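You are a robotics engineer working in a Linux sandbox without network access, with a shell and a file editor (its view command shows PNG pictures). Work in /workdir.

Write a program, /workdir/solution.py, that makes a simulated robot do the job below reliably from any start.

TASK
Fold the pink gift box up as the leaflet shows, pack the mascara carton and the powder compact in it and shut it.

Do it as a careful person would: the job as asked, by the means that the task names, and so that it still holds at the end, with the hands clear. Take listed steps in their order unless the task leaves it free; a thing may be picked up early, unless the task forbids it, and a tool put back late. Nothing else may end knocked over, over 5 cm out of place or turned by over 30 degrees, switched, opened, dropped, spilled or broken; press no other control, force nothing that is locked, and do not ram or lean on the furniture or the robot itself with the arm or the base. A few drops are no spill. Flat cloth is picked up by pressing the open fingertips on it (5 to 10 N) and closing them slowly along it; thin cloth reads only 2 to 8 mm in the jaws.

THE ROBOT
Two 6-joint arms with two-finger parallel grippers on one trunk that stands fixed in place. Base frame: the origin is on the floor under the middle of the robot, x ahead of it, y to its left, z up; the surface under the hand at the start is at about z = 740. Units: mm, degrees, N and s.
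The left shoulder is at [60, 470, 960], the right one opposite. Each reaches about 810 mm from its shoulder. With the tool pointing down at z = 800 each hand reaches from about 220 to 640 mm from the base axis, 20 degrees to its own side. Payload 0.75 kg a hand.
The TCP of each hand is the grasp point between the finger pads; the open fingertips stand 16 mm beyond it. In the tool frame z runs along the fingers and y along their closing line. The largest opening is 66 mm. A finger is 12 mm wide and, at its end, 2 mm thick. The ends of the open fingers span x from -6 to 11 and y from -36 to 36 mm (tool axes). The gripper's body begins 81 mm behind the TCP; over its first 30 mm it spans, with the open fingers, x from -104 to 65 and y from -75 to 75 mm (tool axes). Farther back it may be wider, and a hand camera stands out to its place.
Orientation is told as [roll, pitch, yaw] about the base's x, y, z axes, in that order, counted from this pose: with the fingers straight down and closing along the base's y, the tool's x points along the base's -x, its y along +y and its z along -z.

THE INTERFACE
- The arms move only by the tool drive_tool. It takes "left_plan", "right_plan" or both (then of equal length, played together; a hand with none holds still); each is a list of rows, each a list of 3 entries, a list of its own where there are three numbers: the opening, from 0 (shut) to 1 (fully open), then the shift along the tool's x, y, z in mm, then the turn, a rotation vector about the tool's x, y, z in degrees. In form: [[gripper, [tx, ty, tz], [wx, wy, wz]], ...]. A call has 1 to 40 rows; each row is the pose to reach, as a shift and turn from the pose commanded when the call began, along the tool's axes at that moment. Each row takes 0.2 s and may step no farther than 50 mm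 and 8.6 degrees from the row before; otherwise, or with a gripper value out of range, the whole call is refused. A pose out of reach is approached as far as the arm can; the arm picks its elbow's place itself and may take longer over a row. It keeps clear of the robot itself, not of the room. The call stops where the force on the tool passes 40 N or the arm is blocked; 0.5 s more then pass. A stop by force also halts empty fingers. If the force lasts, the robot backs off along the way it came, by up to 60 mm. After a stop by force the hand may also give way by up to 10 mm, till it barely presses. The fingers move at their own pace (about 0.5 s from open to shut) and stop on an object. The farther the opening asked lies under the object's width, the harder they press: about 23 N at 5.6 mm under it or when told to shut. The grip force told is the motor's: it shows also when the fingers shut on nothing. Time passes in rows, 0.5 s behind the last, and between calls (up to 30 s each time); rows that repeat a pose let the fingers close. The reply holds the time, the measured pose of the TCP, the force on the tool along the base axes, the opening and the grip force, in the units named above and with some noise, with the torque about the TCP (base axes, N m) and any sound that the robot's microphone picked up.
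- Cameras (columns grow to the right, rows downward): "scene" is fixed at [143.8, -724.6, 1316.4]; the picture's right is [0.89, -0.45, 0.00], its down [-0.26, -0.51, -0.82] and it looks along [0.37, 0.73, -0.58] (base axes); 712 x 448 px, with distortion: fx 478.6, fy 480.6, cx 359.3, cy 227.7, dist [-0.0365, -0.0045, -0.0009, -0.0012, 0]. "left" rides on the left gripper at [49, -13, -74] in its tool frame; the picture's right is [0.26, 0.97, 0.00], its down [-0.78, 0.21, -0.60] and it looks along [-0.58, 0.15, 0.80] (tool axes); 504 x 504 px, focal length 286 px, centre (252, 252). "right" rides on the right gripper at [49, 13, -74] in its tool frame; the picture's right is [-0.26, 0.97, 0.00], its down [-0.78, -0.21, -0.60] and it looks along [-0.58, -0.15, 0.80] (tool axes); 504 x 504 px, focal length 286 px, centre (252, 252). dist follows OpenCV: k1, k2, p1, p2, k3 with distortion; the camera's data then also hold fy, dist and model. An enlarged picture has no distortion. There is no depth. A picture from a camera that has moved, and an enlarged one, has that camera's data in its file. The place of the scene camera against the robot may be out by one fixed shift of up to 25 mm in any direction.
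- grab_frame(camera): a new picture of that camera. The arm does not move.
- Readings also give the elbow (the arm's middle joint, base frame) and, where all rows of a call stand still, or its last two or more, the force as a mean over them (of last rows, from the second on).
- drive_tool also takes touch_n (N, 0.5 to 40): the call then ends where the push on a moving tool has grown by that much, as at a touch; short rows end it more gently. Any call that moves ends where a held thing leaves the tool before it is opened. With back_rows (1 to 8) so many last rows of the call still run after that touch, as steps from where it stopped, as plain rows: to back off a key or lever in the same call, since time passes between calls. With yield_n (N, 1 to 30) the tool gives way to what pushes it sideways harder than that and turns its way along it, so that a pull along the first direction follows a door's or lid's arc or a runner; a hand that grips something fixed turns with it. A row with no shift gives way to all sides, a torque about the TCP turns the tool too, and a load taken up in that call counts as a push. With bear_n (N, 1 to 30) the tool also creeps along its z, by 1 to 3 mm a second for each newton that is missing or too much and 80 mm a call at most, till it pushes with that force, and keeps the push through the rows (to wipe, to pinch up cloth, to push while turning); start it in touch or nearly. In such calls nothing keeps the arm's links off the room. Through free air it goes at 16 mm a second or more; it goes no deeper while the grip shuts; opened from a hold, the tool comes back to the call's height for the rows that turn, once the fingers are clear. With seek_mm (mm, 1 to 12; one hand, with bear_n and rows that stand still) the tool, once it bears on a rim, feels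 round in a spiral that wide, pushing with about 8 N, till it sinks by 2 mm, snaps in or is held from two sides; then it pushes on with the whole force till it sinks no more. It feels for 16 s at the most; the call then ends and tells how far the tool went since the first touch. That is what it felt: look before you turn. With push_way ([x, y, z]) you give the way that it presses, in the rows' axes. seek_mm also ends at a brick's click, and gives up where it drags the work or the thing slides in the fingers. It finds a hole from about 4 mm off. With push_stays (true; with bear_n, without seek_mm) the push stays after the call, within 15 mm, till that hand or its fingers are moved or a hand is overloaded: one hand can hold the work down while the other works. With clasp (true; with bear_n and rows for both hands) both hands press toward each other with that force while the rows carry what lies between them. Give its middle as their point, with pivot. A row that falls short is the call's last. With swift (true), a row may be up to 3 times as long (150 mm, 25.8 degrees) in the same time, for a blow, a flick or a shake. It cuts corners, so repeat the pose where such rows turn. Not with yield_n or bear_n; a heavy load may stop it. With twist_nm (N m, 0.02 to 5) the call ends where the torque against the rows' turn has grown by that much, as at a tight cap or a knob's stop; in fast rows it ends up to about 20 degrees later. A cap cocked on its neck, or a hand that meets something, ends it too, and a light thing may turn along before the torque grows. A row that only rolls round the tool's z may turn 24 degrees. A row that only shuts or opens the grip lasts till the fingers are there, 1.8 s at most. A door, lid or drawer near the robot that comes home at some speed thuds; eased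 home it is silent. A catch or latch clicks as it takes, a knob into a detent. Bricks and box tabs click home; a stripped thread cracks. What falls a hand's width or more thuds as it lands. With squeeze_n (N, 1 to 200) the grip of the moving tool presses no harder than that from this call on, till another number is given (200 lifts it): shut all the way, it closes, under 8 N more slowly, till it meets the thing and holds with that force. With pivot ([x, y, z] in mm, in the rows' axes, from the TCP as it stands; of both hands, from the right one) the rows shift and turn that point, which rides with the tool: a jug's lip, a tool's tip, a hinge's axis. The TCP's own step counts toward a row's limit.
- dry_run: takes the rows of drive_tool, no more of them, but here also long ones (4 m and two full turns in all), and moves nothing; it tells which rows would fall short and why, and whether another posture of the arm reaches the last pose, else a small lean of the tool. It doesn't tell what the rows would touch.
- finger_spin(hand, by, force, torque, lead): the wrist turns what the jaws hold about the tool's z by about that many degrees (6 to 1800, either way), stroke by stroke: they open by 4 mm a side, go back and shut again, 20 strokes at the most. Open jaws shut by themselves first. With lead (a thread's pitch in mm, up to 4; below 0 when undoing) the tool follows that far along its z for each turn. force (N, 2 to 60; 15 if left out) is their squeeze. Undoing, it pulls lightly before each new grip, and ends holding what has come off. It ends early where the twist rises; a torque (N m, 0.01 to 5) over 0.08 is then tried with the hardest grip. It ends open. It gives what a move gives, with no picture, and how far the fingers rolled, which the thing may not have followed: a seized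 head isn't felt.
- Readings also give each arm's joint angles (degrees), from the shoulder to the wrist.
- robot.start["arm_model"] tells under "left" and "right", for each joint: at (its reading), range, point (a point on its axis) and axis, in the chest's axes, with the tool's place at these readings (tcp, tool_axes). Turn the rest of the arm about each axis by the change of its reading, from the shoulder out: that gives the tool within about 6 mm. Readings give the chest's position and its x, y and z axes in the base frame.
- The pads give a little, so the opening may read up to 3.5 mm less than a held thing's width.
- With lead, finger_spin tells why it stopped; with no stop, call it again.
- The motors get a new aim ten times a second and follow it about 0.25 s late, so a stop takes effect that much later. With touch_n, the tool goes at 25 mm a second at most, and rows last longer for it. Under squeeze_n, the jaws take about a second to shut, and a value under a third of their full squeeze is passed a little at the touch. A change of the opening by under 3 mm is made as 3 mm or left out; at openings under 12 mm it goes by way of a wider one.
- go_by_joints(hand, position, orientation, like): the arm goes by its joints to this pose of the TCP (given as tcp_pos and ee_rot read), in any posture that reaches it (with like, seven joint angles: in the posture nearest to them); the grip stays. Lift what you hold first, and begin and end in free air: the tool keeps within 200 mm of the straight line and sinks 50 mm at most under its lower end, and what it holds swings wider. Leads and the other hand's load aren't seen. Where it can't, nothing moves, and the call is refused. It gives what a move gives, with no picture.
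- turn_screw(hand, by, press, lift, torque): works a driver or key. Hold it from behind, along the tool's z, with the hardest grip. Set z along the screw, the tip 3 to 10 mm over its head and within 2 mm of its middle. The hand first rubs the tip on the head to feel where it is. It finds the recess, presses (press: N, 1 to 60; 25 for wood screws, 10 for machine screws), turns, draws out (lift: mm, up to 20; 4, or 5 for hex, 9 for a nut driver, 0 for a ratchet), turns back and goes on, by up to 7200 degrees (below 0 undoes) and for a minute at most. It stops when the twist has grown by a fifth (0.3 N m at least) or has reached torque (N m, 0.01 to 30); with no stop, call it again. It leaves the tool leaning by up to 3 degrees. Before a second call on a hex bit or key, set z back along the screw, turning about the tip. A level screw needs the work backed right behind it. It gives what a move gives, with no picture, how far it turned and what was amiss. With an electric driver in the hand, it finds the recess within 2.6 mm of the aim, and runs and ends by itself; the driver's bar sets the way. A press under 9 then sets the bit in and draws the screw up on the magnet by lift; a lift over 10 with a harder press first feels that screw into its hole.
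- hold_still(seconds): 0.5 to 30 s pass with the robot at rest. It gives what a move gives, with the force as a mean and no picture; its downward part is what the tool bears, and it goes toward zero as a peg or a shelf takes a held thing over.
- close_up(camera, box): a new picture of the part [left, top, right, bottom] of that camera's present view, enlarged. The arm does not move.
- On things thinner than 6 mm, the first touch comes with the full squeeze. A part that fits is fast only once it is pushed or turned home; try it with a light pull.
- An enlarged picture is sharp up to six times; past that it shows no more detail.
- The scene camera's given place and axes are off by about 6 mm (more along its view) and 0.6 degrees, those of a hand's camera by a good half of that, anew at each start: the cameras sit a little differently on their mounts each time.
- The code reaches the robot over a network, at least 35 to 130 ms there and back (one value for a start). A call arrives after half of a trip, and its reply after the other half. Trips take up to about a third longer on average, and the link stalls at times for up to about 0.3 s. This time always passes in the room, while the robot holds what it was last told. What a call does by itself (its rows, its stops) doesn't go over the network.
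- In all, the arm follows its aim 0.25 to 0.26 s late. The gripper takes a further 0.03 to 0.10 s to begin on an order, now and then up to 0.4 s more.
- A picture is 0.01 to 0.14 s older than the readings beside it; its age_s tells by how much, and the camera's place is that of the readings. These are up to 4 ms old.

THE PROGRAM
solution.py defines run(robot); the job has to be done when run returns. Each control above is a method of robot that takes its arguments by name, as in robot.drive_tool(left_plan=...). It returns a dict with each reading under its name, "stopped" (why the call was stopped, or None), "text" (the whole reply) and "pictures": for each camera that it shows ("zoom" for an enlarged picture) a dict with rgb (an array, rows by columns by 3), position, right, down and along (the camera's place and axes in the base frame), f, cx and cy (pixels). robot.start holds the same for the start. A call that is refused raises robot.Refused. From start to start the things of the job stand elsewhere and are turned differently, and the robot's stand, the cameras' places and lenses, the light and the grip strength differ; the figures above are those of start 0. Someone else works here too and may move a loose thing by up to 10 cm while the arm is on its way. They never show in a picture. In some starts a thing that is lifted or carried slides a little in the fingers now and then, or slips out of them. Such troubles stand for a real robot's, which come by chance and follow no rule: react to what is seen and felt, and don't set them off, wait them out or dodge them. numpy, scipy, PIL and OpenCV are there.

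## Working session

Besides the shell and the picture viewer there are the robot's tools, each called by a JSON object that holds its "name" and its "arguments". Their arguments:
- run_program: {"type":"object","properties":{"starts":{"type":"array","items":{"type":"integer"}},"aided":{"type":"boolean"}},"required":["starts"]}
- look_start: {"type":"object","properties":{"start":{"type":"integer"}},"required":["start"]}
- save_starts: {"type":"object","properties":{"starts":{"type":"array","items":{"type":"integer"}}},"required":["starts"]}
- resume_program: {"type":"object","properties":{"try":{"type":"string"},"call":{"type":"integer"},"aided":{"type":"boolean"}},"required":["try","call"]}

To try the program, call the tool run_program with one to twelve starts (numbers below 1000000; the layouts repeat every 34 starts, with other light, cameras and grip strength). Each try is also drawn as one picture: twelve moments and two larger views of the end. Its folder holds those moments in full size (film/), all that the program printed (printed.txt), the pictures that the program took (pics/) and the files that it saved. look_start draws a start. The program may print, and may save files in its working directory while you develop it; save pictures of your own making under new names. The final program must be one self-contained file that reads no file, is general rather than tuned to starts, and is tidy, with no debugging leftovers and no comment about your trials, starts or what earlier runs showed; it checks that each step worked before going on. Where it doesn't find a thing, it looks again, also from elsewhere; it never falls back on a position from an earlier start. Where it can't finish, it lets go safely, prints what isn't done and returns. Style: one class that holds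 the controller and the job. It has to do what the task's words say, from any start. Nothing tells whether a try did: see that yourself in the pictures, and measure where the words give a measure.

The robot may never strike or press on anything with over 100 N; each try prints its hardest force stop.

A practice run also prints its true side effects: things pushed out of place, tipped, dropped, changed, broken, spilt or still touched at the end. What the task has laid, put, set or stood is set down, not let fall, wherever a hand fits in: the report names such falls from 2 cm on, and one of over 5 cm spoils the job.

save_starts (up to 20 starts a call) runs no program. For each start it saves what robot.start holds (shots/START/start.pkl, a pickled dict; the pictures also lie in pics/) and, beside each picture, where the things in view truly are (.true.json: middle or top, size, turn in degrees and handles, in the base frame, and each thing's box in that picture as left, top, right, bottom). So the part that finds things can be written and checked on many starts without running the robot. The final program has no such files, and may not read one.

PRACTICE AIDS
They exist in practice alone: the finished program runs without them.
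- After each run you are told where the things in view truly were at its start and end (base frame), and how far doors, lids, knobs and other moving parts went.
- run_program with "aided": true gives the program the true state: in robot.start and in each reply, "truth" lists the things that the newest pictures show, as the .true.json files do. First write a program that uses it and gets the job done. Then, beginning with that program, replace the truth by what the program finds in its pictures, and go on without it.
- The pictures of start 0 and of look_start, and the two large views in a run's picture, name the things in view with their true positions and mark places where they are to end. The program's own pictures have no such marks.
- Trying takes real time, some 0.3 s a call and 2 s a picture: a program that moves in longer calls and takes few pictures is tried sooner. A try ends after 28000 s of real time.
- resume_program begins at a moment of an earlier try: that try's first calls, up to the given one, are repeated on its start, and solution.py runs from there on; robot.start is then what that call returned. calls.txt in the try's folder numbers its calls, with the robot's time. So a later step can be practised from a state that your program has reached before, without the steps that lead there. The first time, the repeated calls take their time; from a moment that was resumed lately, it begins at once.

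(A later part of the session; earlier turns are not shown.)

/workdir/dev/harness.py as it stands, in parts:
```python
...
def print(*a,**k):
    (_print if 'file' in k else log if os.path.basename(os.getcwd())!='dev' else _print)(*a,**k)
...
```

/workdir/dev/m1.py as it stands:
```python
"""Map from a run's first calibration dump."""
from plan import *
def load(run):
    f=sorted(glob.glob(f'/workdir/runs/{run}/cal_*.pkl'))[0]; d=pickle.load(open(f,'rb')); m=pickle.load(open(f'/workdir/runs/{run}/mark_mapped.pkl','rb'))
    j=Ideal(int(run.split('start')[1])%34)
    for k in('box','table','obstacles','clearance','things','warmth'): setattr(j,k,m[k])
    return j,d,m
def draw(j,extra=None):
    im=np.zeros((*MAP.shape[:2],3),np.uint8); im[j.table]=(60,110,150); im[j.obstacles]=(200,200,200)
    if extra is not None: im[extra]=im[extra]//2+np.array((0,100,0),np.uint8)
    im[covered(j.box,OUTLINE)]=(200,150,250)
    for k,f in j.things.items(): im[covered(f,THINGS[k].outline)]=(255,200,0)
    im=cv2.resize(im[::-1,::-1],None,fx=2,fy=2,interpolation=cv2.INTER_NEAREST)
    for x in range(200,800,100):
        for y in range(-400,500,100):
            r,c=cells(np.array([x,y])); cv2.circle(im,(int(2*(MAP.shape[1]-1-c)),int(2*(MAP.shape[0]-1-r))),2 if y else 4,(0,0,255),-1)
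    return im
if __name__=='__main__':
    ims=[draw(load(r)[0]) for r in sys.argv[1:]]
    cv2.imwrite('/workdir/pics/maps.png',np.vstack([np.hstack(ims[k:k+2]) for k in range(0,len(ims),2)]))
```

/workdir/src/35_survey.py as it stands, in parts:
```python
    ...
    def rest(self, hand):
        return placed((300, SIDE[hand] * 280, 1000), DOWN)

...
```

```bash
cd /workdir; c() { cut -c1-135 | sed 's/  */ /g'; }; echo 7; sed -n '/== mark fold_ears/,$p' runs/051_start7/log.txt | c | head -24; echo 13; sed -n '/== mark wall/,$p' runs/051_start13/log.txt | c | head -42
```

```text
7
== mark fold_ears call 263 t 506.2 real 546
 edge 11 7.8 [ 9.9 -5. 14.8]
 full [ 8.4 1.5 21.5]
 top [ 6.1 4.3 20.3]
275 l lifted tip 1,-161,67 err 1,-2,19 F -5,8,-2 w 66 | box 335,-35,179 d=-0,0,0.2 
280 l wall up tip 2,-36,119 err 2,-5,16 F 5,-7,2 w 50 | box 335,-35,179 d=-0,0,0.2 
287 see l fw~2 wt~0 | box 335,-35,179 d=-0,0,0.2 
 edge 11 7.6 [ 8.8 -3.8 15.9]
 full [ 8.9 2.1 21.5]
 top [ 5.6 4.9 22.1]
299 l lifted tip 1,-161,68 err 1,-2,20 F -7,7,-3 w 66 | box 335,-35,179 d=-0,0,0.2 
304 l wall up tip 2,-36,119 err 2,-4,15 F 5,-6,1 w 50 | box 335,-35,179 d=-0,0,0.2 
311 see l fw~0 wt~3 | box 335,-35,179 d=-0,-0,0.2 
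 edge 11 8.4 [ 8.6 -3.7 16.8]
 full [ 7.5 0.8 22.1]
 top [ 6. 3.6 20.2]
323 l lifted tip 1,-161,67 err 1,-2,19 F -5,7,-3 w 66 | box 335,-35,179 d=-0,-0,0.2 
328 l wall up tip 2,-36,119 err 2,-5,16 F 5,-7,1 w 50 | box 335,-35,179 d=-0,-0,0.2 
335 see l fw~2 wt~1 | box 335,-35,179 d=-0,-0,0.2 
 edge 11 8.5 [ 9.2 -2.8 17.5]
 full [ 8.4 4.8 23.3]
 top [ 7.2 6.1 21.3]
347 l lifted tip 1,-161,68 err 1,-3,20 F -6,6,-3 w 66 | box 335,-35,179 d=-0,-0,0.2 
352 l wall up tip 2,-35,119 err 2,-4,15 F 4,-6,1 w 50 | box 335,-35,179 d=-0,-0,0.2 
13
== mark wall call 298 t 597.8 real 654
301 l square tip -80,-32,36 err -1,-2,2 F 8,-9,1 w 50 | ffe=88 fs=86 wt=23 box 382,-39,181 d=1,-1,0.2 
306 l square tip 80,-31,34 err 1,-1,1 F -6,7,-3 w 50 | ns=88 box 382,-40,181 d=1,0,0.2 
312 l over tip -2,-43,47 err -2,2,10 F 6,-9,12 w 50 | ffe=96 fw=91 iw=26 nfe=97 wt=66 box 382,-40,181 d=1,0,0.2 
STOP 314 stopped in row 11 (left hand): the held thing left the tool; the commanded pose is now the measured one
315 l down tip -3,-54,21 err -3,2,7 F 5,-11,9 w 25 | ffe=92 fs=87 iw=101 nfe=90 wt=57 box 382,-40,181 d=1,0,0.2 
317 l pinch tip -3,-61,20 err -3,-6,-4 F 1,-9,-5 w 8 | bw=1 fbe=90 ffe=90 iw=118 wt=62 box 382,-40,181 d=1,0,0.2 tilt 1
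319 l back tip -3,-61,21 err -3,3,-3 F -4,2,-2 w 8 | box 382,-40,182 d=1,0,1.2 tilt 2
321 l slid tip 2,-63,6 err 2,1,-4 F -4,7,19 w 10 | bw=0 fbe=89 fs=88 box 380,-39,182 d=3,-1,1.2 
325 l open tip 2,-63,11 err 2,1,-3 F -6,13,-5 w 34 | fw=89 iw=112 wt=52 box 380,-38,182 d=3,-2,1.2 
331 see l fw~51 | ffe=89 fw=52 iw=70 nfe=89 wt=33 box 380,-38,182 d=0,-1,-0.4 
334 see l fw~51 wt~42 iw~59 | box 380,-38,182 d=0,-2,-0.6 
337 l square tip -80,-31,37 err -1,-1,3 F 9,-8,2 w 50 | ffe=88 fw=34 iw=74 box 380,-38,183 d=0,-2,0.4 
342 l square tip 79,-30,36 err 1,0,2 F -4,8,-2 w 50 | iw=71 box 380,-38,183 d=0,-2,0.4 
348 l over tip -3,-45,44 err -3,0,7 F 1,-5,8 w 50 | ffe=92 fw=90 iw=70 nfe=92 box 380,-38,183 d=0,-2,0.4 
350 l down tip -1,-56,18 err -1,0,5 F 5,-10,4 w 26 | fw=89 iw=106 nfe=90 wt=51 box 380,-38,183 d=0,-2,0.4 
352 l pinch tip -2,-63,19 err -2,-8,-5 F -4,2,-9 w 8 | ffe=90 fw=90 iw=121 wt=58 box 380,-39,183 d=0,-1,0.4 
354 l back tip -1,-63,22 err -1,1,-2 F 3,-6,-3 w 8 | bw=2 fbe=90 box 380,-38,183 d=0,-2,0.4 tilt 2
356 l slid tip 2,-64,7 err 2,-0,-3 F 1,-2,17 w 10 | bw=0 fbe=89 iw=119 wt=61 box 378,-38,183 d=2,-2,0.4 
360 l open tip 2,-62,17 err 2,2,3 F -4,10,-3 w 34 | fw=89 iw=109 wt=51 box 378,-38,184 d=2,-2,1.4 
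365 see l fw~50 | ffe=89 fw=52 iw=71 wt=33 box 378,-38,184 d=-0,-1,1.0 
368 see l fw~51 wt~40 iw~60 | box 378,-38,184 d=1,-1,0.2 
371 l square tip -79,-31,37 err -0,-1,3 F 7,-8,1 w 50 | ffe=87 fw=34 iw=77 box 378,-38,184 d=1,-1,0.2 
376 l square tip 80,-31,36 err 1,-1,2 F -4,8,-3 w 50 | fw=33 iw=72 wt=32 box 378,-38,184 d=1,-1,0.2 
382 l over tip -2,-45,40 err -2,1,3 F 0,-4,4 w 51 | ffe=92 fw=90 wt=33 box 378,-38,183 d=1,-1,-0.8 
384 l down tip -2,-56,18 err -2,0,5 F 4,-11,4 w 25 | fw=89 iw=108 wt=51 box 378,-38,183 d=1,-1,-0.8 
386 l pinch tip -3,-62,22 err -3,-6,-2 F 4,-11,-7 w 8 | bw=2 ffe=90 fw=90 iw=121 wt=58 box 378,-38,183 d=1,-1,-0.8 tilt 2
388 l back tip -2,-62,23 err -2,2,-1 F 1,-5,-4 w 8 | fbe=90 iw=120 wt=59 box 378,-38,184 d=1,-1,0.2 tilt 2
390 l slid tip 3,-64,8 err 3,0,-2 F -1,2,17 w 9 | bw=0 fbe=89 iw=118 wt=61 box 376,-37,184 d=3,-2,0.2 
394 l open tip 0,-63,15 err 0,1,1 F -5,11,-4 w 34 | fw=89 iw=111 wt=51 box 376,-37,184 d=3,-2,0.2 
399 see l fw~50 | ffe=89 fw=52 iw=72 wt=33 box 376,-37,184 d=0,-1,-0.4 
402 see l fw~51 wt~39 iw~61 | box 376,-37,184 d=1,-1,-0.6 
drag {'l': (0, -40), 'r': (0, 215)} 375,-36,185 > 388,-40,180
411 confirm 0.01 [2.6 7. ] 0.6
424 see r | ffe=92 fs=89 fw=41 nfe=87 box 388,-22,181 d=0,0,-0.4 
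drag {'l': (0, 30)} 387,-21,181 > 387,-40,181
439 see r | box 389,-37,182 d=-0,-1,0.4 
446 l square tip -78,-29,36 err 0,1,2 F 9,-8,2 w 50 | fw=35 iw=77 box 388,-38,182 d=1,-0,0.4 
451 l square tip 80,-30,34 err 1,0,1 F -4,9,-3 w 50 | fw=32 iw=73 nfe=88 wt=32 box 388,-38,182 d=1,-0,0.4 
457 l over tip -2,-46,41 err -2,-0,4 F 0,-1,4 w 50 | fw=88 nfe=90 wt=33 box 388,-38,182 d=1,-0,0.4 
459 l down tip -2,-56,18 err -2,0,5 F 6,-10,2 w 24 | ffe=90 iw=109 box 388,-38,182 d=1,-0,0.4 
STOP 461 stopped in row 2 (right hand): the force on the tool passed its limit at 40 N (the readings are from after the stop); the comm
```

```bash
cd /workdir; c() { cut -c1-135 | sed 's/  */ /g'; }; echo 26; sed -n '/== mark fold_sides/,$p' runs/051_start26/log.txt | c | head -48
```

```text
26
== mark fold_sides call 227 t 400.1 real 428
drag {'r': (0, 30)} 398,-79,180 > 388,-40,180
244 see r | box 386,-40,180 d=0,-1,-0.2 
252 r over tip -44,23,27 err 1,1,1 F 8,6,2 w 27 | fbe=149 fs=74 box 385,-40,180 d=1,-1,-0.2 
259 see r fbe~89 fs~75 | fbe=88 box 385,-40,180 d=0,0,-0.4 
262 r over tip 44,24,26 err 0,2,0 F -4,-3,0 w 29 | nbe=150 ns=75 box 385,-40,180 d=0,0,-0.4 
269 see r nbe~90 ns~75 | nbe=88 box 385,-40,180 d=0,0,-0.4 
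279 l over tip -49,-25,30 err -0,-1,0 F 9,-10,1 w 28 | ffe=157 fs=73 box 382,-38,180 d=3,-2,-0.4 
286 see l ffe~93 fs~73 | ffe=92 box 382,-38,180 d=1,0,-0.8 
289 l over tip 48,-25,30 err -1,-1,1 F 3,-8,3 w 28 | nfe=151 box 382,-38,180 d=1,0,-0.8 
296 see l nfe~90 ns~74 | nfe=89 box 382,-38,180 d=1,0,-0.8 
== mark fold_ears call 296 t 559.5 real 612
 edge 5 -0.2 [2.6 1.5 0.5]
 full [2.2 2. 0.7]
 top [1.2 3.6 3.2]
304 l lifted tip 0,-158,49 err 0,0,1 F -7,7,-2 w 66 | iw=2 wt=20 box 383,-39,180 d=0,1,-0.8 
309 l wall up tip -0,-32,106 err -0,-1,2 F 5,-8,4 w 50 | fw=68 iw=13 wt=52 box 383,-39,180 d=0,1,-0.8 
316 see l fw~44 wt~20 | fw=36 iw=4 box 383,-39,180 d=0,-0,-0.4 
== mark wall call 316 t 610.6 real 676
319 l square tip -79,-31,34 err -0,-1,1 F 9,-9,2 w 50 | ffe=87 fs=85 wt=28 box 383,-39,180 d=0,-0,-0.4 
324 l square tip 79,-30,34 err -0,-0,0 F -5,7,-4 w 50 | ns=87 box 383,-39,180 d=0,-0,-0.4 
330 l over tip -1,-34,67 err -1,12,30 F 9,-9,22 w 50 | ffe=135 fs=70 fw=100 iw=9 nfe=146 ns=74 wt=44 box 383,-40,179 d=0,1,-1.4 
332 l down tip -1,-34,55 err -1,22,41 F 8,-5,23 w 26 | ffe=153 fs=61 fw=110 iw=11 nfe=153 ns=61 wt=59 box 383,-40,179 d=0,1,-1.4 
334 l pinch tip -3,-46,52 err -3,9,28 F 0,-0,7 w 0 | ffe=145 fs=53 fw=112 iw=4 nfe=145 ns=53 wt=31 box 383,-40,179 d=0,1,-1.4 
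336 l back tip -3,-57,55 err -3,11,31 F -3,7,13 w 0 | ffe=119 fs=61 fw=101 nfe=119 ns=61 wt=30 box 383,-40,179 d=0,1,-1.4 
STOP 338 stopped in row 10 (left hand): the force on the tool passed its limit at 40 N (the readings are from after the stop); the comm
the inner wall's tabs aren't in their slots: stopped in row 10 (left hand): the force on the tool passed its limit at 40 N (the reading
354 see r fw~79 wt~18 iw~0 q0.12 | fbe=85 ffe=92 fs=69 fw=60 nbe=85 nfe=90 ns=70 box 385,-73,180 d=-0,18,-0.4 
355 see r fw~79 wt~18 iw~0 bw~3 lid~0 flap~7 ns~75 nfe~110 nbe~43 nw~48 fs~69 ffe~73 fbe~56 fw~47 q0.03 | box 385,-73,180 d=-0,18,-0.4
357 confirm 0.02 [1.3 8.5] -0.2
362 l square tip -67,-12,59 err 11,18,25 F 14,-8,16 w 52 | ffe=142 fs=90 fw=79 iw=12 nfe=138 ns=90 wt=90 box 384,-73,180 d=1,18,-0.4 
367 l square tip 69,-22,57 err -10,8,23 F -9,10,6 w 51 | ffe=96 fs=91 fw=81 nfe=89 wt=92 box 384,-73,180 d=1,18,-0.4 
373 l over tip 0,-42,46 err 0,4,8 F 3,-3,6 w 52 | fs=89 fw=75 wt=91 box 384,-73,180 d=1,18,-0.4 
375 l down tip 0,-37,44 err 0,19,30 F 5,-2,17 w 33 | fbe=86 fs=92 fw=83 iw=103 ns=88 wt=25 box 384,-73,180 d=1,18,-0.4 
377 l pinch tip 0,-38,43 err 0,14,19 F 3,-3,7 w 28 | ffe=94 fw=86 iw=118 wt=14 box 384,-73,180 d=1,18,-0.4 
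379 l rock tip -0,-42,43 err -0,12,19 F -6,13,5 w 12 | ffe=90 fs=91 fw=90 iw=131 ns=90 wt=33 box 384,-73,180 d=1,18,-0.4 
381 l rock tip 1,-44,42 err 1,18,18 F 1,5,6 w 8 | iw=123 wt=55 box 384,-73,180 d=1,18,-0.4 
383 l back tip 4,-47,41 err 4,16,17 F -10,25,0 w 8 | iw=121 wt=59 box 381,-70,180 d=4,15,-0.4 
385 l slid tip 9,-48,15 err 9,16,5 F -5,22,15 w 9 | iw=109 wt=72 box 381,-69,180 d=4,14,-0.4 
389 l open tip -0,-62,16 err -0,1,2 F -7,10,-4 w 34 | iw=104 wt=75 box 379,-66,181 d=6,11,0.6 
394 see l fw~75 | ffe=89 fs=85 fw=61 iw=69 ns=87 wt=41 box 379,-67,181 d=-0,13,0.2 
397 see l fw~75 wt~67 iw~62 | box 379,-67,181 d=-0,13,0.2 
400 l square tip -70,-16,54 err 9,14,21 F 14,-8,15 w 52 | ffe=108 fs=92 fw=75 iw=79 nfe=93 ns=89 wt=38 box 379,-67,181 d=-0,13,0.2 
405 l square tip 68,-23,56 err -11,7,22 F -9,9,6 w 51 | ffe=103 fw=68 nfe=88 ns=90 wt=40 box 379,-67,181 d=-0,13,0.2 
411 l over tip -1,-41,46 err -1,5,8 F -2,2,6 w 51 | ffe=94 fs=86 fw=75 iw=68 nfe=90 ns=87 wt=42 box 379,-67,181 d=-0,13,0.2 
413 l down tip -1,-39,38 err -1,17,25 F 1,3,11 w 38 | ffe=92 fs=92 fw=84 iw=124 nfe=91 ns=91 wt=4 box 379,-67,181 d=-0,13,0.2 
STOP 415 stopped in row 4 (left hand): the held thing left the tool; the commanded pose is now the measured one
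416 l pinch tip -0,-48,28 err -0,1,4 F -1,4,15 w 8 | ffe=90 fs=90 fw=90 iw=120 nfe=90 ns=90 wt=59 box 379,-67,180 d=-0,13,-0.8 
```

```bash
cd /workdir; cat > dev/s3.py <<'E'
import glob,re,sys
for f in sorted(g for p in sys.argv[1:] for g in glob.glob(f'/workdir/runs/{p}/log.txt')):
    st={}; mx={'fs':0,'ns':0}; out=[]; rest={}
    for l in open(f):
        if '|' not in l: continue
        for k,v in re.findall(r'(\w+)=(-?\d+)(?= )',l.split('|')[1]): st[k]=int(v)
        for k in mx: mx[k]=max(mx[k],st.get(k,0))
        for k,v in re.findall(r'(fs|ns)~(\d+)',l):
            if ' r ' in l and 'fe~' in l: rest[k]=(int(v),st.get(k))
        if 'wall up' in l: up=(st.get('fw'),st.get('wt'))
        if ' square ' in l: sq=(st['fs'],st['ns'],'ears',st['ffe'],st['nfe'],'wt',st.get('wt'))
        if re.search(r' l over tip -?\d,',l): out=[sq,'over',{k:st[k] for k in('ffe','nfe','wt','iw')}]
        if ' l down ' in l: print(f[14:-8],mx,rest,'up',up,*out,'down wt',st['wt']); break
E
python3 dev/s3.py '049_*' '05[01]_*' | tr -d "'"; grep -n "fold_up(\"" src_old049/50_job.py; cd dev; python3 m1.py 051_start7 051_start20;  grep -E "drag|mark" ../runs/051_start7/log.txt
```

```text
049_start12 {fs: 147, ns: 150} {} up (80, 36) (90, 90, ears, 88, 87, wt, 20) over {ffe: 90, nfe: 90, wt: 86, iw: 13} down wt 97
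049_start22 {fs: 150, ns: 151} {} up (81, 33) (92, 92, ears, 88, 88, wt, 19) over {ffe: 90, nfe: 90, wt: 69, iw: 29} down wt 98
049_start26 {fs: 149, ns: 148} {} up (78, 40) (92, 90, ears, 88, 88, wt, 22) over {ffe: 90, nfe: 90, wt: 70, iw: 24} down wt 98
049_start31 {fs: 152, ns: 152} {} up (79, 34) (90, 92, ears, 87, 88, wt, 18) over {ffe: 90, nfe: 90, wt: 70, iw: 26} down wt 98
050_start12 {fs: 145, ns: 147} {fs: (87, 86), ns: (86, 87)} up (79, 39) (87, 88, ears, 88, 88, wt, 23) over {ffe: 90, nfe: 90, wt: 82, iw: 12} down wt 97
050_start15 {fs: 146, ns: 147} {fs: (88, 86), ns: (87, 88)} up (86, 29) (87, 89, ears, 88, 88, wt, 18) over {ffe: 90, nfe: 90, wt: 82, iw: 12} down wt 98
050_start22 {fs: 146, ns: 147} {fs: (86, 87), ns: (88, 87)} up (89, 23) (88, 88, ears, 88, 88, wt, 14) over {ffe: 90, nfe: 90, wt: 79, iw: 13} down wt 98
050_start23 {fs: 143, ns: 147} {fs: (86, 85), ns: (87, 87)} up (82, 35) (86, 88, ears, 88, 88, wt, 21) over {ffe: 96, nfe: 95, wt: 78, iw: 13} down wt 98
050_start26 {fs: 146, ns: 147} {fs: (89, 88), ns: (87, 87)} up (80, 38) (88, 88, ears, 88, 88, wt, 22) over {ffe: 90, nfe: 90, wt: 81, iw: 12} down wt 98
051_start13 {fs: 147, ns: 147} {fs: (88, 88), ns: (87, 88)} up (77, 42) (86, 88, ears, 88, 89, wt, 23) over {ffe: 96, nfe: 97, wt: 66, iw: 26} down wt 57
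051_start20 {fs: 146, ns: 146} {fs: (88, 87), ns: (86, 87)} up (86, 27) (88, 88, ears, 86, 88, wt, 16) over {ffe: 90, nfe: 90, wt: 79, iw: 14} down wt 96
051_start23 {fs: 144, ns: 147} {fs: (86, 85), ns: (87, 87)} up (79, 37) (86, 88, ears, 88, 88, wt, 21) over {ffe: 95, nfe: 90, wt: 75, iw: 16} down wt 98
051_start26 {fs: 143, ns: 145} {fs: (86, 84), ns: (86, 86)} up (68, 52) (85, 87, ears, 87, 89, wt, 28) over {ffe: 135, nfe: 146, wt: 44, iw: 9} down wt 59
051_start8 {fs: 146, ns: 148} {fs: (88, 87), ns: (88, 88)} up (81, 38) (87, 89, ears, 88, 88, wt, 22) over {ffe: 90, nfe: 90, wt: 84, iw: 12} down wt 98
16:        self.fold_up("far side", (-136.4, 50), IN_FRONT, 80, (150, 156))
18:        self.fold_up("near side", (136.4, 50), IN_FRONT, 80, (152, 158))
44:        self.fold_up("flap", (0, 290), ON_LID, 52, (108, 114), (0, 0, 25))
== mark mapped call 31 t 47.0 real 46
drag {'l': (0, -95), 'r': (0, 215)} 342,-141,173 > 355,-80,180
drag {'l': (0, 30)} 354,-88,178 > 357,-80,178
== mark lay_out call 108 t 184.4 real 160
drag {'l': (0, -95), 'r': (0, 215)} 354,-83,176 > 400,-80,180
drag {'r': (0, 30)} 392,-80,178 > 402,-80,178
== mark fold_sides call 197 t 348.7 real 359
drag {'r': (0, 30)} 400,-81,179 > 332,-40,179
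== mark fold_ears call 263 t 506.2 real 546
    if first<=k<=last: getattr(s,st.__name__)(); s.mark(st.__name__)
```

View /workdir/pics/maps.png

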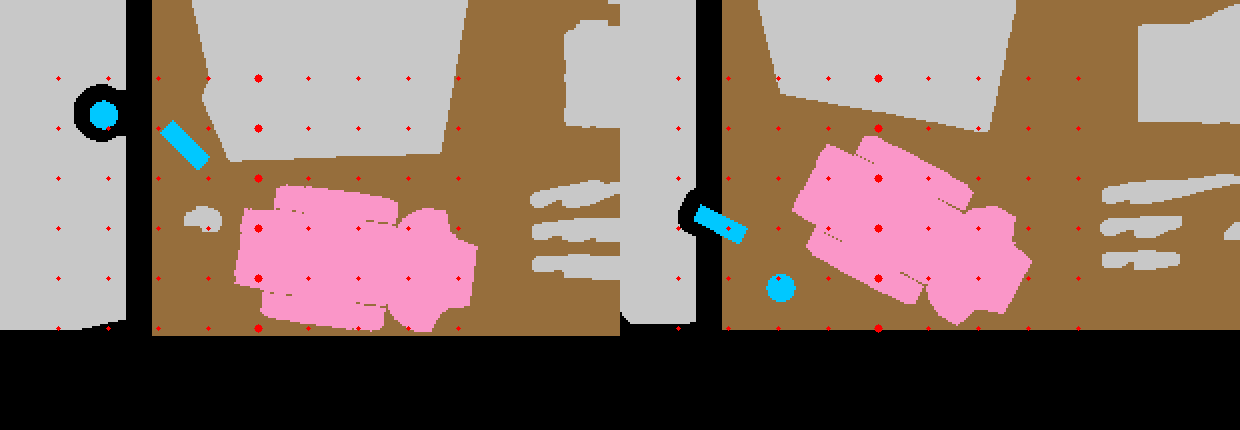

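```bash
cd /workdir; ls; ls src dev; wc -l src/*; cat solution.py; cat src/00_head.py src/05_box.py src/06_panels.py src/10_geom.py
```

```text
dev
geo.py
mont.py
ov.py
pics
rect.py
runs
shots
solution.py
src
src_old037
src_old049
start0
dev:
__pycache__
a1.py
a2.py
a3.py
a4.py
a5.py
a6.py
a7.py
a8.py
c1.py
c2.py
c3.py
c4.py
c5.py
cal.pkl
clear.py
ed.py
harness.py
kin.py
l1.py
l2.py
lifttest.py
m1.py
p1.py
p2.py
p3.py
p4.py
p5.py
plan.py
q1.py
s1.py
s2.py
s3.py
t1.py
t2.py
t3.py
t4.py
t5.py
t6.py
tx.py
v1.py
v2.py
v3.py
v4.py
v5.py
v6.py
vis0.py

src:
00_head.py
05_box.py
06_panels.py
10_geom.py
20_ctrl.py
30_calib.py
35_survey.py
38_poses.py
39_move.py
40_fold.py
50_job.py
   38 src/00_head.py
   12 src/05_box.py
   57 src/06_panels.py
  271 src/10_geom.py
  182 src/20_ctrl.py
  158 src/30_calib.py
  202 src/35_survey.py
  102 src/38_poses.py
  251 src/39_move.py
  292 src/40_fold.py
   70 src/50_job.py
 1635 total
import sys; sys.path.insert(0,'/workdir/dev')
from harness import *
def run(robot): Dev(Counted(robot)).steps(0,9)
"""Folds the pink gift box as its leaflet shows, packs the mascara carton and the compact, and shuts it.

Units are mm, degrees and N. Poses are 4 x 4 matrices. The box frame has its origin on the table under
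the middle of the box's floor, x toward the right side wall, y toward the lid and z up.
"""
import re
from collections import namedtuple
from contextlib import suppress
from copy import copy
from functools import lru_cache
from types import SimpleNamespace

import cv2
import numpy as np
from scipy.optimize import least_squares
from scipy.spatial.transform import Rotation

X, Y, Z = np.eye(3)
DOWN = np.diag([-1.0, 1.0, -1.0])
HANDS = ("left", "right")
CAMERAS = ("scene", *HANDS)
SIDE = {"left": 1, "right": -1}
TABLE = 740.0
PLATFORM_EDGE = 170.0
CELL = 4.0
MAP = np.stack(np.meshgrid(np.arange(0, 860, CELL), np.arange(-720, 520, CELL), TABLE, indexing="ij"), -1)[:, :, 0]

# The arm: its six driven joints among the seven that are read, and its gripper.
JOINTS = [0, 1, 3, 4, 5, 6]
OPEN = 66.0
TIP = np.array([3.3, 0.0, 16.0])
FINGER_EDGES = np.array([[(13.8, 44.1, -10.0), (8.5, 33.5, 16.0)],
                         [(8.5, 33.0, 16.0), (-1.8, 33.0, 16.0)],
                         [(-1.8, 33.0, 16.0), (-11.4, 35.3, -15.9)]])
BODY = np.array([(-104, -24, -85), (-104, 24, -85), (-30, -75, -68), (-30, 75, -68), (30, -75, -68), (30, 75, -68),
                 (65, -33, -62), (65, 33, -62)])
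STIFFNESS = np.array([3.0, 4.2, 4.6, 1.2, 3.0, 0.3])  # N m per degree

# The blank, lying flat: the right half of its outline, and the slot in that half of the floor.
BOARD = 3.0
HALF_OUTLINE = [(0, -181.4), (27.7, -181.4), (29.3, -184.4), (60.5, -184.4), (62, -181.4), (75.7, -181.4),
                (78.9, -122), (82.9, -122), (82.9, -72), (81.5, -66.5), (81.5, -63.3), (84.6, -63.3),
                (84.6, -122.9), (124.6, -122.9), (134.5, -103), (134.5, -63.3), (136.4, -63.3), (136.4, 63.3),
                (134.5, 63.3), (134.5, 103), (124.6, 122.9), (84.6, 122.9), (84.6, 63.6), (81.4, 63.6),
                (81.4, 121.7), (77.3, 121.7), (77.3, 127.5), (85, 129.1), (95, 135.2), (105, 146.2),
                (114.7, 161.6), (123.3, 178), (123.3, 218.6), (77.1, 236.5), (77.1, 243.5), (71.8, 243.5),
                (60, 290), (0, 290)]
OUTLINE = np.array(HALF_OUTLINE + [(-x, y) for x, y in HALF_OUTLINE[-2:0:-1]])
SLOT = np.array([(26.2, -62), (26.2, -57.5), (62.8, -57.5), (62.8, -62)])


# Its panels: the panel each hangs on, a point on the crease, the way from there to the free edge, the outline, the
# corners along the cut edge that shows when it stands, and the angles that it can rest at.
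Panel = namedtuple("Panel", "parent crease outward shape rim span", defaults=((), (0, 90)))
SIDE_SHAPE = [(81.5, -63.3), (136.4, -63.3), (136.4, 63.3), (81.5, 63.3)]
EAR_SHAPE = [(84.6, 63.3), (134.5, 63.3), (134.5, 103), (124.6, 122.9), (84.6, 122.9)]
WING_SHAPE = [(76.8, 127.5), (85, 129.1), (95, 135.2), (105, 146.2), (123.3, 178), (123.3, 218.6), (76.8, 236.5)]


def mirrored(*corners):
    return np.array([*corners, *[(-x, y) for x, y in reversed(corners)]])


PANELS = {
    "floor": Panel(None, (0, 0), Y, mirrored((81.5, -66.6), (81.5, 66.6))),
    "front wall": Panel("floor", (0, -66.6), -Y, mirrored((82.9, -121.6), (82.9, -66.6))),
    "wall top": Panel("front wall", (0, -121.6), -Y, mirrored((78.6, -128.4), (78.9, -121.6))),
    "inner wall": Panel("wall top", (0, -128.4), -Y, mirrored((75.7, -181.4), (78.6, -128.4)), (3, 0), (0, 110)),
    "back wall": Panel("floor", (0, 66.6), Y, mirrored((81.4, 66.6), (81.4, 121.5))),
    "lid": Panel("back wall", (0, 121.5), Y, mirrored((76.8, 121.5), (76.8, 244.5)), (), (0, 95)),
    "flap": Panel("lid", (0, 244.5), Y, mirrored((71.8, 244.5), (60, 290)), (1, 2), (0, 100)),
}
for name, sign in (("near", 1), ("far", -1)):
    PANELS[f"{name} side"] = Panel("floor", (sign * 81.5, 0), sign * X, np.multiply(SIDE_SHAPE, (sign, 1)),
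                                   (1, 2), (0, 104))
    for end, way in (("front", -1), ("back", 1)):
        PANELS[f"{name} {end} ear"] = Panel(f"{name} side", (0, way * 63.3), way * Y,
                                            np.multiply(EAR_SHAPE, (sign, way)), (1, 2, 3), (-50, 110))
    PANELS[f"{name} wing"] = Panel("lid", (sign * 76.8, 0), sign * X, np.multiply(WING_SHAPE, (sign, 1)),
                                   (2, 3, 4, 5, 6), (0, 112))
FRONT = ("front wall", "wall top", "inner wall")
MIDDLE = np.array([0.0, 53.0, 0.0])

# The two things to pack: their outlines, their widths in the grip, and their places in the box.
THING_HEIGHT = 18.0
CIRCLE = [(28 * np.cos(angle), 28 * np.sin(angle)) for angle in np.radians(np.arange(0, 360, 15))]
THINGS = {
    "mascara carton": SimpleNamespace(outline=np.array([(-52.5, -18), (52.5, -18), (52.5, 18), (-52.5, 18)]),
                                      round=False, tinted=0.9, width=36.0, headings=(0, 180), spot=(0, 31), heading=0),
    "powder compact": SimpleNamespace(outline=np.array(CIRCLE), round=True, tinted=0.55, width=56.0,
                                      headings=range(0, 360, 30), spot=(0, -18), heading=90),
}
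LEANS = (0, -12, 12, -22, 22)

# A crease keeps this share of the angle that it was held at. A finger gets under a panel from the angle AJAR on.
SET, AJAR = 0.59, 18.0
# Bending a side wall far over leaves its ears splayed outward.
SPLAY = -38.0
LIFT_PUSHES = (9.5, 10.5, 9, 12, 10, 13, 8, 14, 10, 12)

# How a hand holds the box's floor down from the front or from behind: the spot, the stance, the opening, the force.
IN_FRONT, BEHIND = ((0, -50), (90, -32, 0), 10.0, 25), ((0, 46), (-90, -38, 0), 0.0, 24)
ON_LID = ((0, 143), (90, -26, 0), 58.0, 25)

# Where the box has to lie, with its lid to the robot's right, so that both arms reach each stage of the work.
SIDES_AT, FRONT_AT, WINGS_AT, LID_AT = (400, -80), (388, -40), (388, 88), (385, -5)


def unit(v):
    return np.asarray(v, float) / np.linalg.norm(v)


def turn(axis, degrees):
    return Rotation.from_rotvec(unit(axis) * np.radians(degrees)).as_matrix()


def pose(position=(0, 0, 0), rotation=np.eye(3)):
    matrix = np.eye(4)
    matrix[:3, :3], matrix[:3, 3] = rotation, position
    return matrix


def inverse(matrix):
    return pose(-matrix[:3, :3].T @ matrix[:3, 3], matrix[:3, :3].T)


def carry(matrix, points):
    return np.asarray(points, float) @ matrix[:3, :3].T + matrix[:3, 3]


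def rotation_vector(matrix):
    return Rotation.from_matrix(matrix[:3, :3]).as_rotvec(degrees=True)


def nudge(shift_and_turn):
    return pose(shift_and_turn[:3], Rotation.from_rotvec(shift_and_turn[3:6], degrees=True).as_matrix())


def about(point, axis, degrees):
    rotation = turn(axis, degrees)
    return pose(np.asarray(point, float) - rotation @ point, rotation)


def placed(point, rotation, part=TIP):
    """The tool pose that has this rotation and puts the given part of the tool on the point."""
    return pose(np.asarray(point, float) - rotation @ part, rotation)


def blend(first, last, share, part=TIP):
    rotation = first[:3, :3] @ Rotation.from_rotvec(share * rotation_vector(inverse(first) @ last),
                                                    degrees=True).as_matrix()
    return placed((1 - share) * carry(first, part) + share * carry(last, part), rotation, part)


def on_table(x, y, yaw):
    return pose((x, y, TABLE), turn(Z, yaw))


def heading(matrix):
    return np.degrees(np.arctan2(matrix[1, 0], matrix[0, 0]))


def wrapped(degrees):
    return (degrees + 180) % 360 - 180


def softened(errors, scale):
    """Errors shrunk beyond the scale, so that a least-squares fit isn't led by stray ones."""
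    return errors / (1 + (errors / scale) ** 2) ** 0.3


def make_chain(model, chest):
    axes = np.array([unit(model["axis"][j]) for j in JOINTS])
    cross = np.array([np.cross(np.eye(3), axis) for axis in axes])
    tool = pose(np.add(model["tcp"], chest), Rotation.from_matrix(np.transpose(model["tool_axes"])).as_matrix())
    return SimpleNamespace(at=np.array(model["at"])[JOINTS], range=np.array(model["range"])[JOINTS], axes=axes,
                           points=np.array(model["point"])[JOINTS] + chest, cross=cross, tool=tool)


def forward(chain, joints):
    """The tool's pose, and a point on each joint's axis with that axis."""
    angles = np.radians(joints - chain.at)[:, None, None]
    turns = np.eye(3) + np.sin(angles) * chain.cross + (1 - np.cos(angles)) * (chain.cross @ chain.cross)
    rotation, shift, points, axes = np.eye(3), np.zeros(3), np.empty((6, 3)), np.empty((6, 3))
    for j in range(6):
        points[j], axes[j] = rotation @ chain.points[j] + shift, rotation @ chain.axes[j]
        rotation = rotation @ turns[j]
        shift = points[j] - rotation @ chain.points[j]
    return pose(shift, rotation) @ chain.tool, points, axes


def solve(chain, target, joints):
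    """Joint angles near the given ones that reach the target, and by how much they miss it."""
    for _ in range(40):
        tool, points, axes = forward(chain, joints)
        error = np.r_[target[:3, 3] - tool[:3, 3], 3 * rotation_vector(target[:3, :3] @ tool[:3, :3].T)]
        if np.linalg.norm(error) < 0.02:
            break
        jacobian = np.vstack([np.radians(np.cross(axes, tool[:3, 3] - points).T), 3 * axes.T])
        step = np.linalg.solve(jacobian.T @ jacobian + 0.01 * np.eye(6), jacobian.T @ error)
        joints = np.clip(joints + step / max(1, np.abs(step).max() / 20), *chain.range.T)
    return joints, np.linalg.norm(error)


def camera_pose(picture):
    axes = np.transpose([picture["right"], picture["down"], picture["along"]])
    return pose(picture["position"], Rotation.from_matrix(axes).as_matrix())


def project(picture, camera, points):
    """Pixel places of room points; those behind the camera come out far outside the picture."""
    local = carry(inverse(camera), points)
    depth = np.maximum(local[..., 2], 1.0)
    x, y = local[..., 0] / depth, local[..., 1] / depth
    if "dist" in picture:
        k1, k2, p1, p2, k3 = picture["dist"]
        r = np.minimum(x * x + y * y, 1.5)
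        scale = 1 + r * (k1 + r * (k2 + r * k3))
        x, y = x * scale + 2 * p1 * x * y + p2 * (r + 2 * x * x), y * scale + p1 * (r + 2 * y * y) + 2 * p2 * x * y
    return np.stack([picture["f"] * x + picture["cx"] - 0.5,
                     picture.get("fy", picture["f"]) * y + picture["cy"] - 0.5], -1)


def sample(image, pixels):
    pixels = np.clip(pixels, -9, 9999).astype(np.float32)
    return cv2.remap(image, pixels[..., 0], pixels[..., 1], cv2.INTER_LINEAR,
                     borderMode=cv2.BORDER_CONSTANT, borderValue=(np.nan,) * 4)



def folded(name, angles):
    """Takes points of a panel from the flat blank to their places in the box frame."""
    panel = PANELS[name]
    if panel.parent is None:
        return np.eye(4)
    return folded(panel.parent, angles) @ crease_turn(name, float(angles[name]))


@lru_cache(4096)
def crease_turn(name, angle):
    return about((*PANELS[name].crease, BOARD / 2), np.cross(PANELS[name].outward, Z), angle)


def finger_points(opening):
    """Points along the long edges of both fingers, in the tool's axes."""
    back = np.arange(0, 80, 2.0)
    thickness = np.interp(back, (0, 30, 50, 76), (1.5, 13, 21, 27))
    return np.concatenate([np.column_stack([x, side * (opening / 2 + y), TIP[2] - back]) for side in (1, -1)
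                           for x in (-1.8 - 0.3 * back, 8.5 + 0.23 * back) for y in (0.07 * back, thickness)])


def tints(picture):
    """How pink (against green) and how warm (red against blue) each pixel is, whatever its brightness."""
    logs = np.log(cv2.GaussianBlur(picture["rgb"].astype(np.float32), (0, 0), 0.7) + 8)
    return logs[..., 0] + logs[..., 2] - 2 * logs[..., 1], logs[..., 0] - logs[..., 2]


def ramp(values, none, full):
    return np.clip((values - none) / (full - none), 0, 1)


def from_above(picture, image, height=0.0):
    """An image laid out on the map of the table."""
    return np.nan_to_num(sample(image.astype(np.float32), project(picture, picture["pose"], MAP + height * Z)))


def cells(points):
    """The row and the column of the map for each point."""
    index = np.round((np.asarray(points)[..., :2] - MAP[0, 0, :2]) / CELL).astype(int)
    return tuple(np.moveaxis(np.clip(index, 0, np.subtract(MAP.shape[:2], 1)), -1, 0))


def covered(frame, polygon):
    """The cells of the map under a polygon that is given in the frame."""
    return inside(polygon, carry(inverse(frame), MAP))


def distance_to(mask):
    return cv2.distanceTransform((~mask).astype(np.uint8), cv2.DIST_L2, 5) * CELL


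def best_match(evidence, shape, yaws):
    """Where on the map, and at which yaw, a shape (a function of points in its own frame) meets most evidence."""
    span = np.arange(-300, 301, CELL)
    around = np.stack([*np.meshgrid(span, span, indexing="ij"), np.zeros((len(span),) * 2)], -1)
    found = []
    for yaw in yaws:
        template = shape(around @ turn(Z, yaw)).astype(np.float32)
        score = cv2.filter2D(evidence.astype(np.float32), -1, template, borderType=cv2.BORDER_CONSTANT)
        found.append((score.max() / template[template > 0].sum(), *MAP.reshape(-1, 3)[score.argmax(), :2], yaw))
    score, *place = max(found)
    return on_table(*place), score


def inside(polygon, points):
    """Whether each point lies in a polygon that is at most 800 mm across."""
    mask = cv2.fillPoly(np.zeros((800, 800), np.uint8), [np.round(np.add(polygon, 400)).astype(np.int32)], 1)
    index = np.clip(np.round(points[..., :2] + 400).astype(int), 0, 799)
    return mask[index[..., 1], index[..., 0]] > 0


def rectangle(left, right, front, back):
    return np.array([(left, front), (right, front), (right, back), (left, back)], float)


def prism(polygon, height):
    return np.array([(*corner, z) for z in (0, height) for corner in polygon])


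def border(polygon, spacing=8.0):
    """Points all along a polygon's sides."""
    return np.array([(*point, 0) for a, b in zip(polygon, np.roll(polygon, -1, 0))
                     for point in np.linspace(a, b, int(np.linalg.norm(b - a) / spacing) + 1, endpoint=False)])


def box_solids(box, angles):
    return [carry(box @ folded(name, angles), prism(panel.shape, BOARD)) for name, panel in PANELS.items()]


@lru_cache(None)
def rim_points(name):
    """Points 3 mm apart along a panel's cut edge, and the way that the edge faces at each."""
    shape = PANELS[name].shape
    corners, points, normals = shape[list(PANELS[name].rim)], [], []
    for a, b in zip(corners, corners[1:]):
        count, normal = int(np.linalg.norm(b - a) / 3), unit(np.cross((*(b - a), 0), Z))
        points += [(*(a + (b - a) * (k + 0.5) / count), BOARD / 2) for k in range(count)]
        normals += [normal * np.sign(normal[:2] @ (a - shape.mean(0)))] * count
    return np.array(points), np.array(normals)


def rim_match(picture, rims, box, angles):
    """How much of the picture's rim evidence lies on the cut edges that face the camera, in pixels of length."""
    frames = {name: box @ folded(name, angles) for name, panel in PANELS.items() if panel.rim}
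    points = np.vstack([carry(frame, rim_points(name)[0]) for name, frame in frames.items()])
    normals = np.vstack([rim_points(name)[1] @ frame[:3, :3].T for name, frame in frames.items()])
    sights = picture["pose"][:3, 3] - points
    distances = np.linalg.norm(sights, axis=1)
    weights = ramp((sights * normals).sum(1) / distances, 0.1, 0.4) * 3 * picture["f"] / np.maximum(distances, 150)
    return weights @ np.nan_to_num(sample(rims, project(picture, picture["pose"], points)[None]))[0]


def silhouette(picture, solids):
    """The pixels that convex solids cover; what comes too near the camera is cut off."""
    mask = np.zeros(picture["rgb"].shape[:2], np.uint8)
    for corners in solids:
        depth = (corners - picture["pose"][:3, 3]) @ picture["pose"][:3, 2] - 8
        if depth.min() < 0:
            cuts = [a + (b - a) * p / (p - q) for a, p in zip(corners, depth) if p > 0
                    for b, q in zip(corners, depth) if q <= 0]
            corners = np.array([*corners[depth > 0], *cuts])
        if len(corners):
            pixels = np.round(16 * project(picture, picture["pose"], corners)).astype(np.int32)
            cv2.fillConvexPoly(mask, cv2.convexHull(pixels), 1, shift=4)
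    return mask


def overlap(picture, evidence, solids):
    mask = silhouette(picture, solids)
    return cv2.mean(evidence, mask)[0] * cv2.countNonZero(mask)


def climb(score, start, steps, scales=(4, 2, 1, 0.5)):
    """Raises a score by trying steps along each coordinate in turn, first long ones and then short ones."""
    x, best = np.array(start, float), score(np.array(start, float))
    for scale in scales:
        before = None
        while best != before:
            before = best
            for step in scale * np.vstack([np.diag(steps), -np.diag(steps)]):
                while (value := score(x + step)) > best:
                    x, best = x + step, value
    return x


def slid(frame, change, middle=(0, 0, 0)):
    """A frame shifted in its own plane, and turned about a point of it."""
    return frame @ pose((*change[:2], 0)) @ about(middle, Z, change[2])
```

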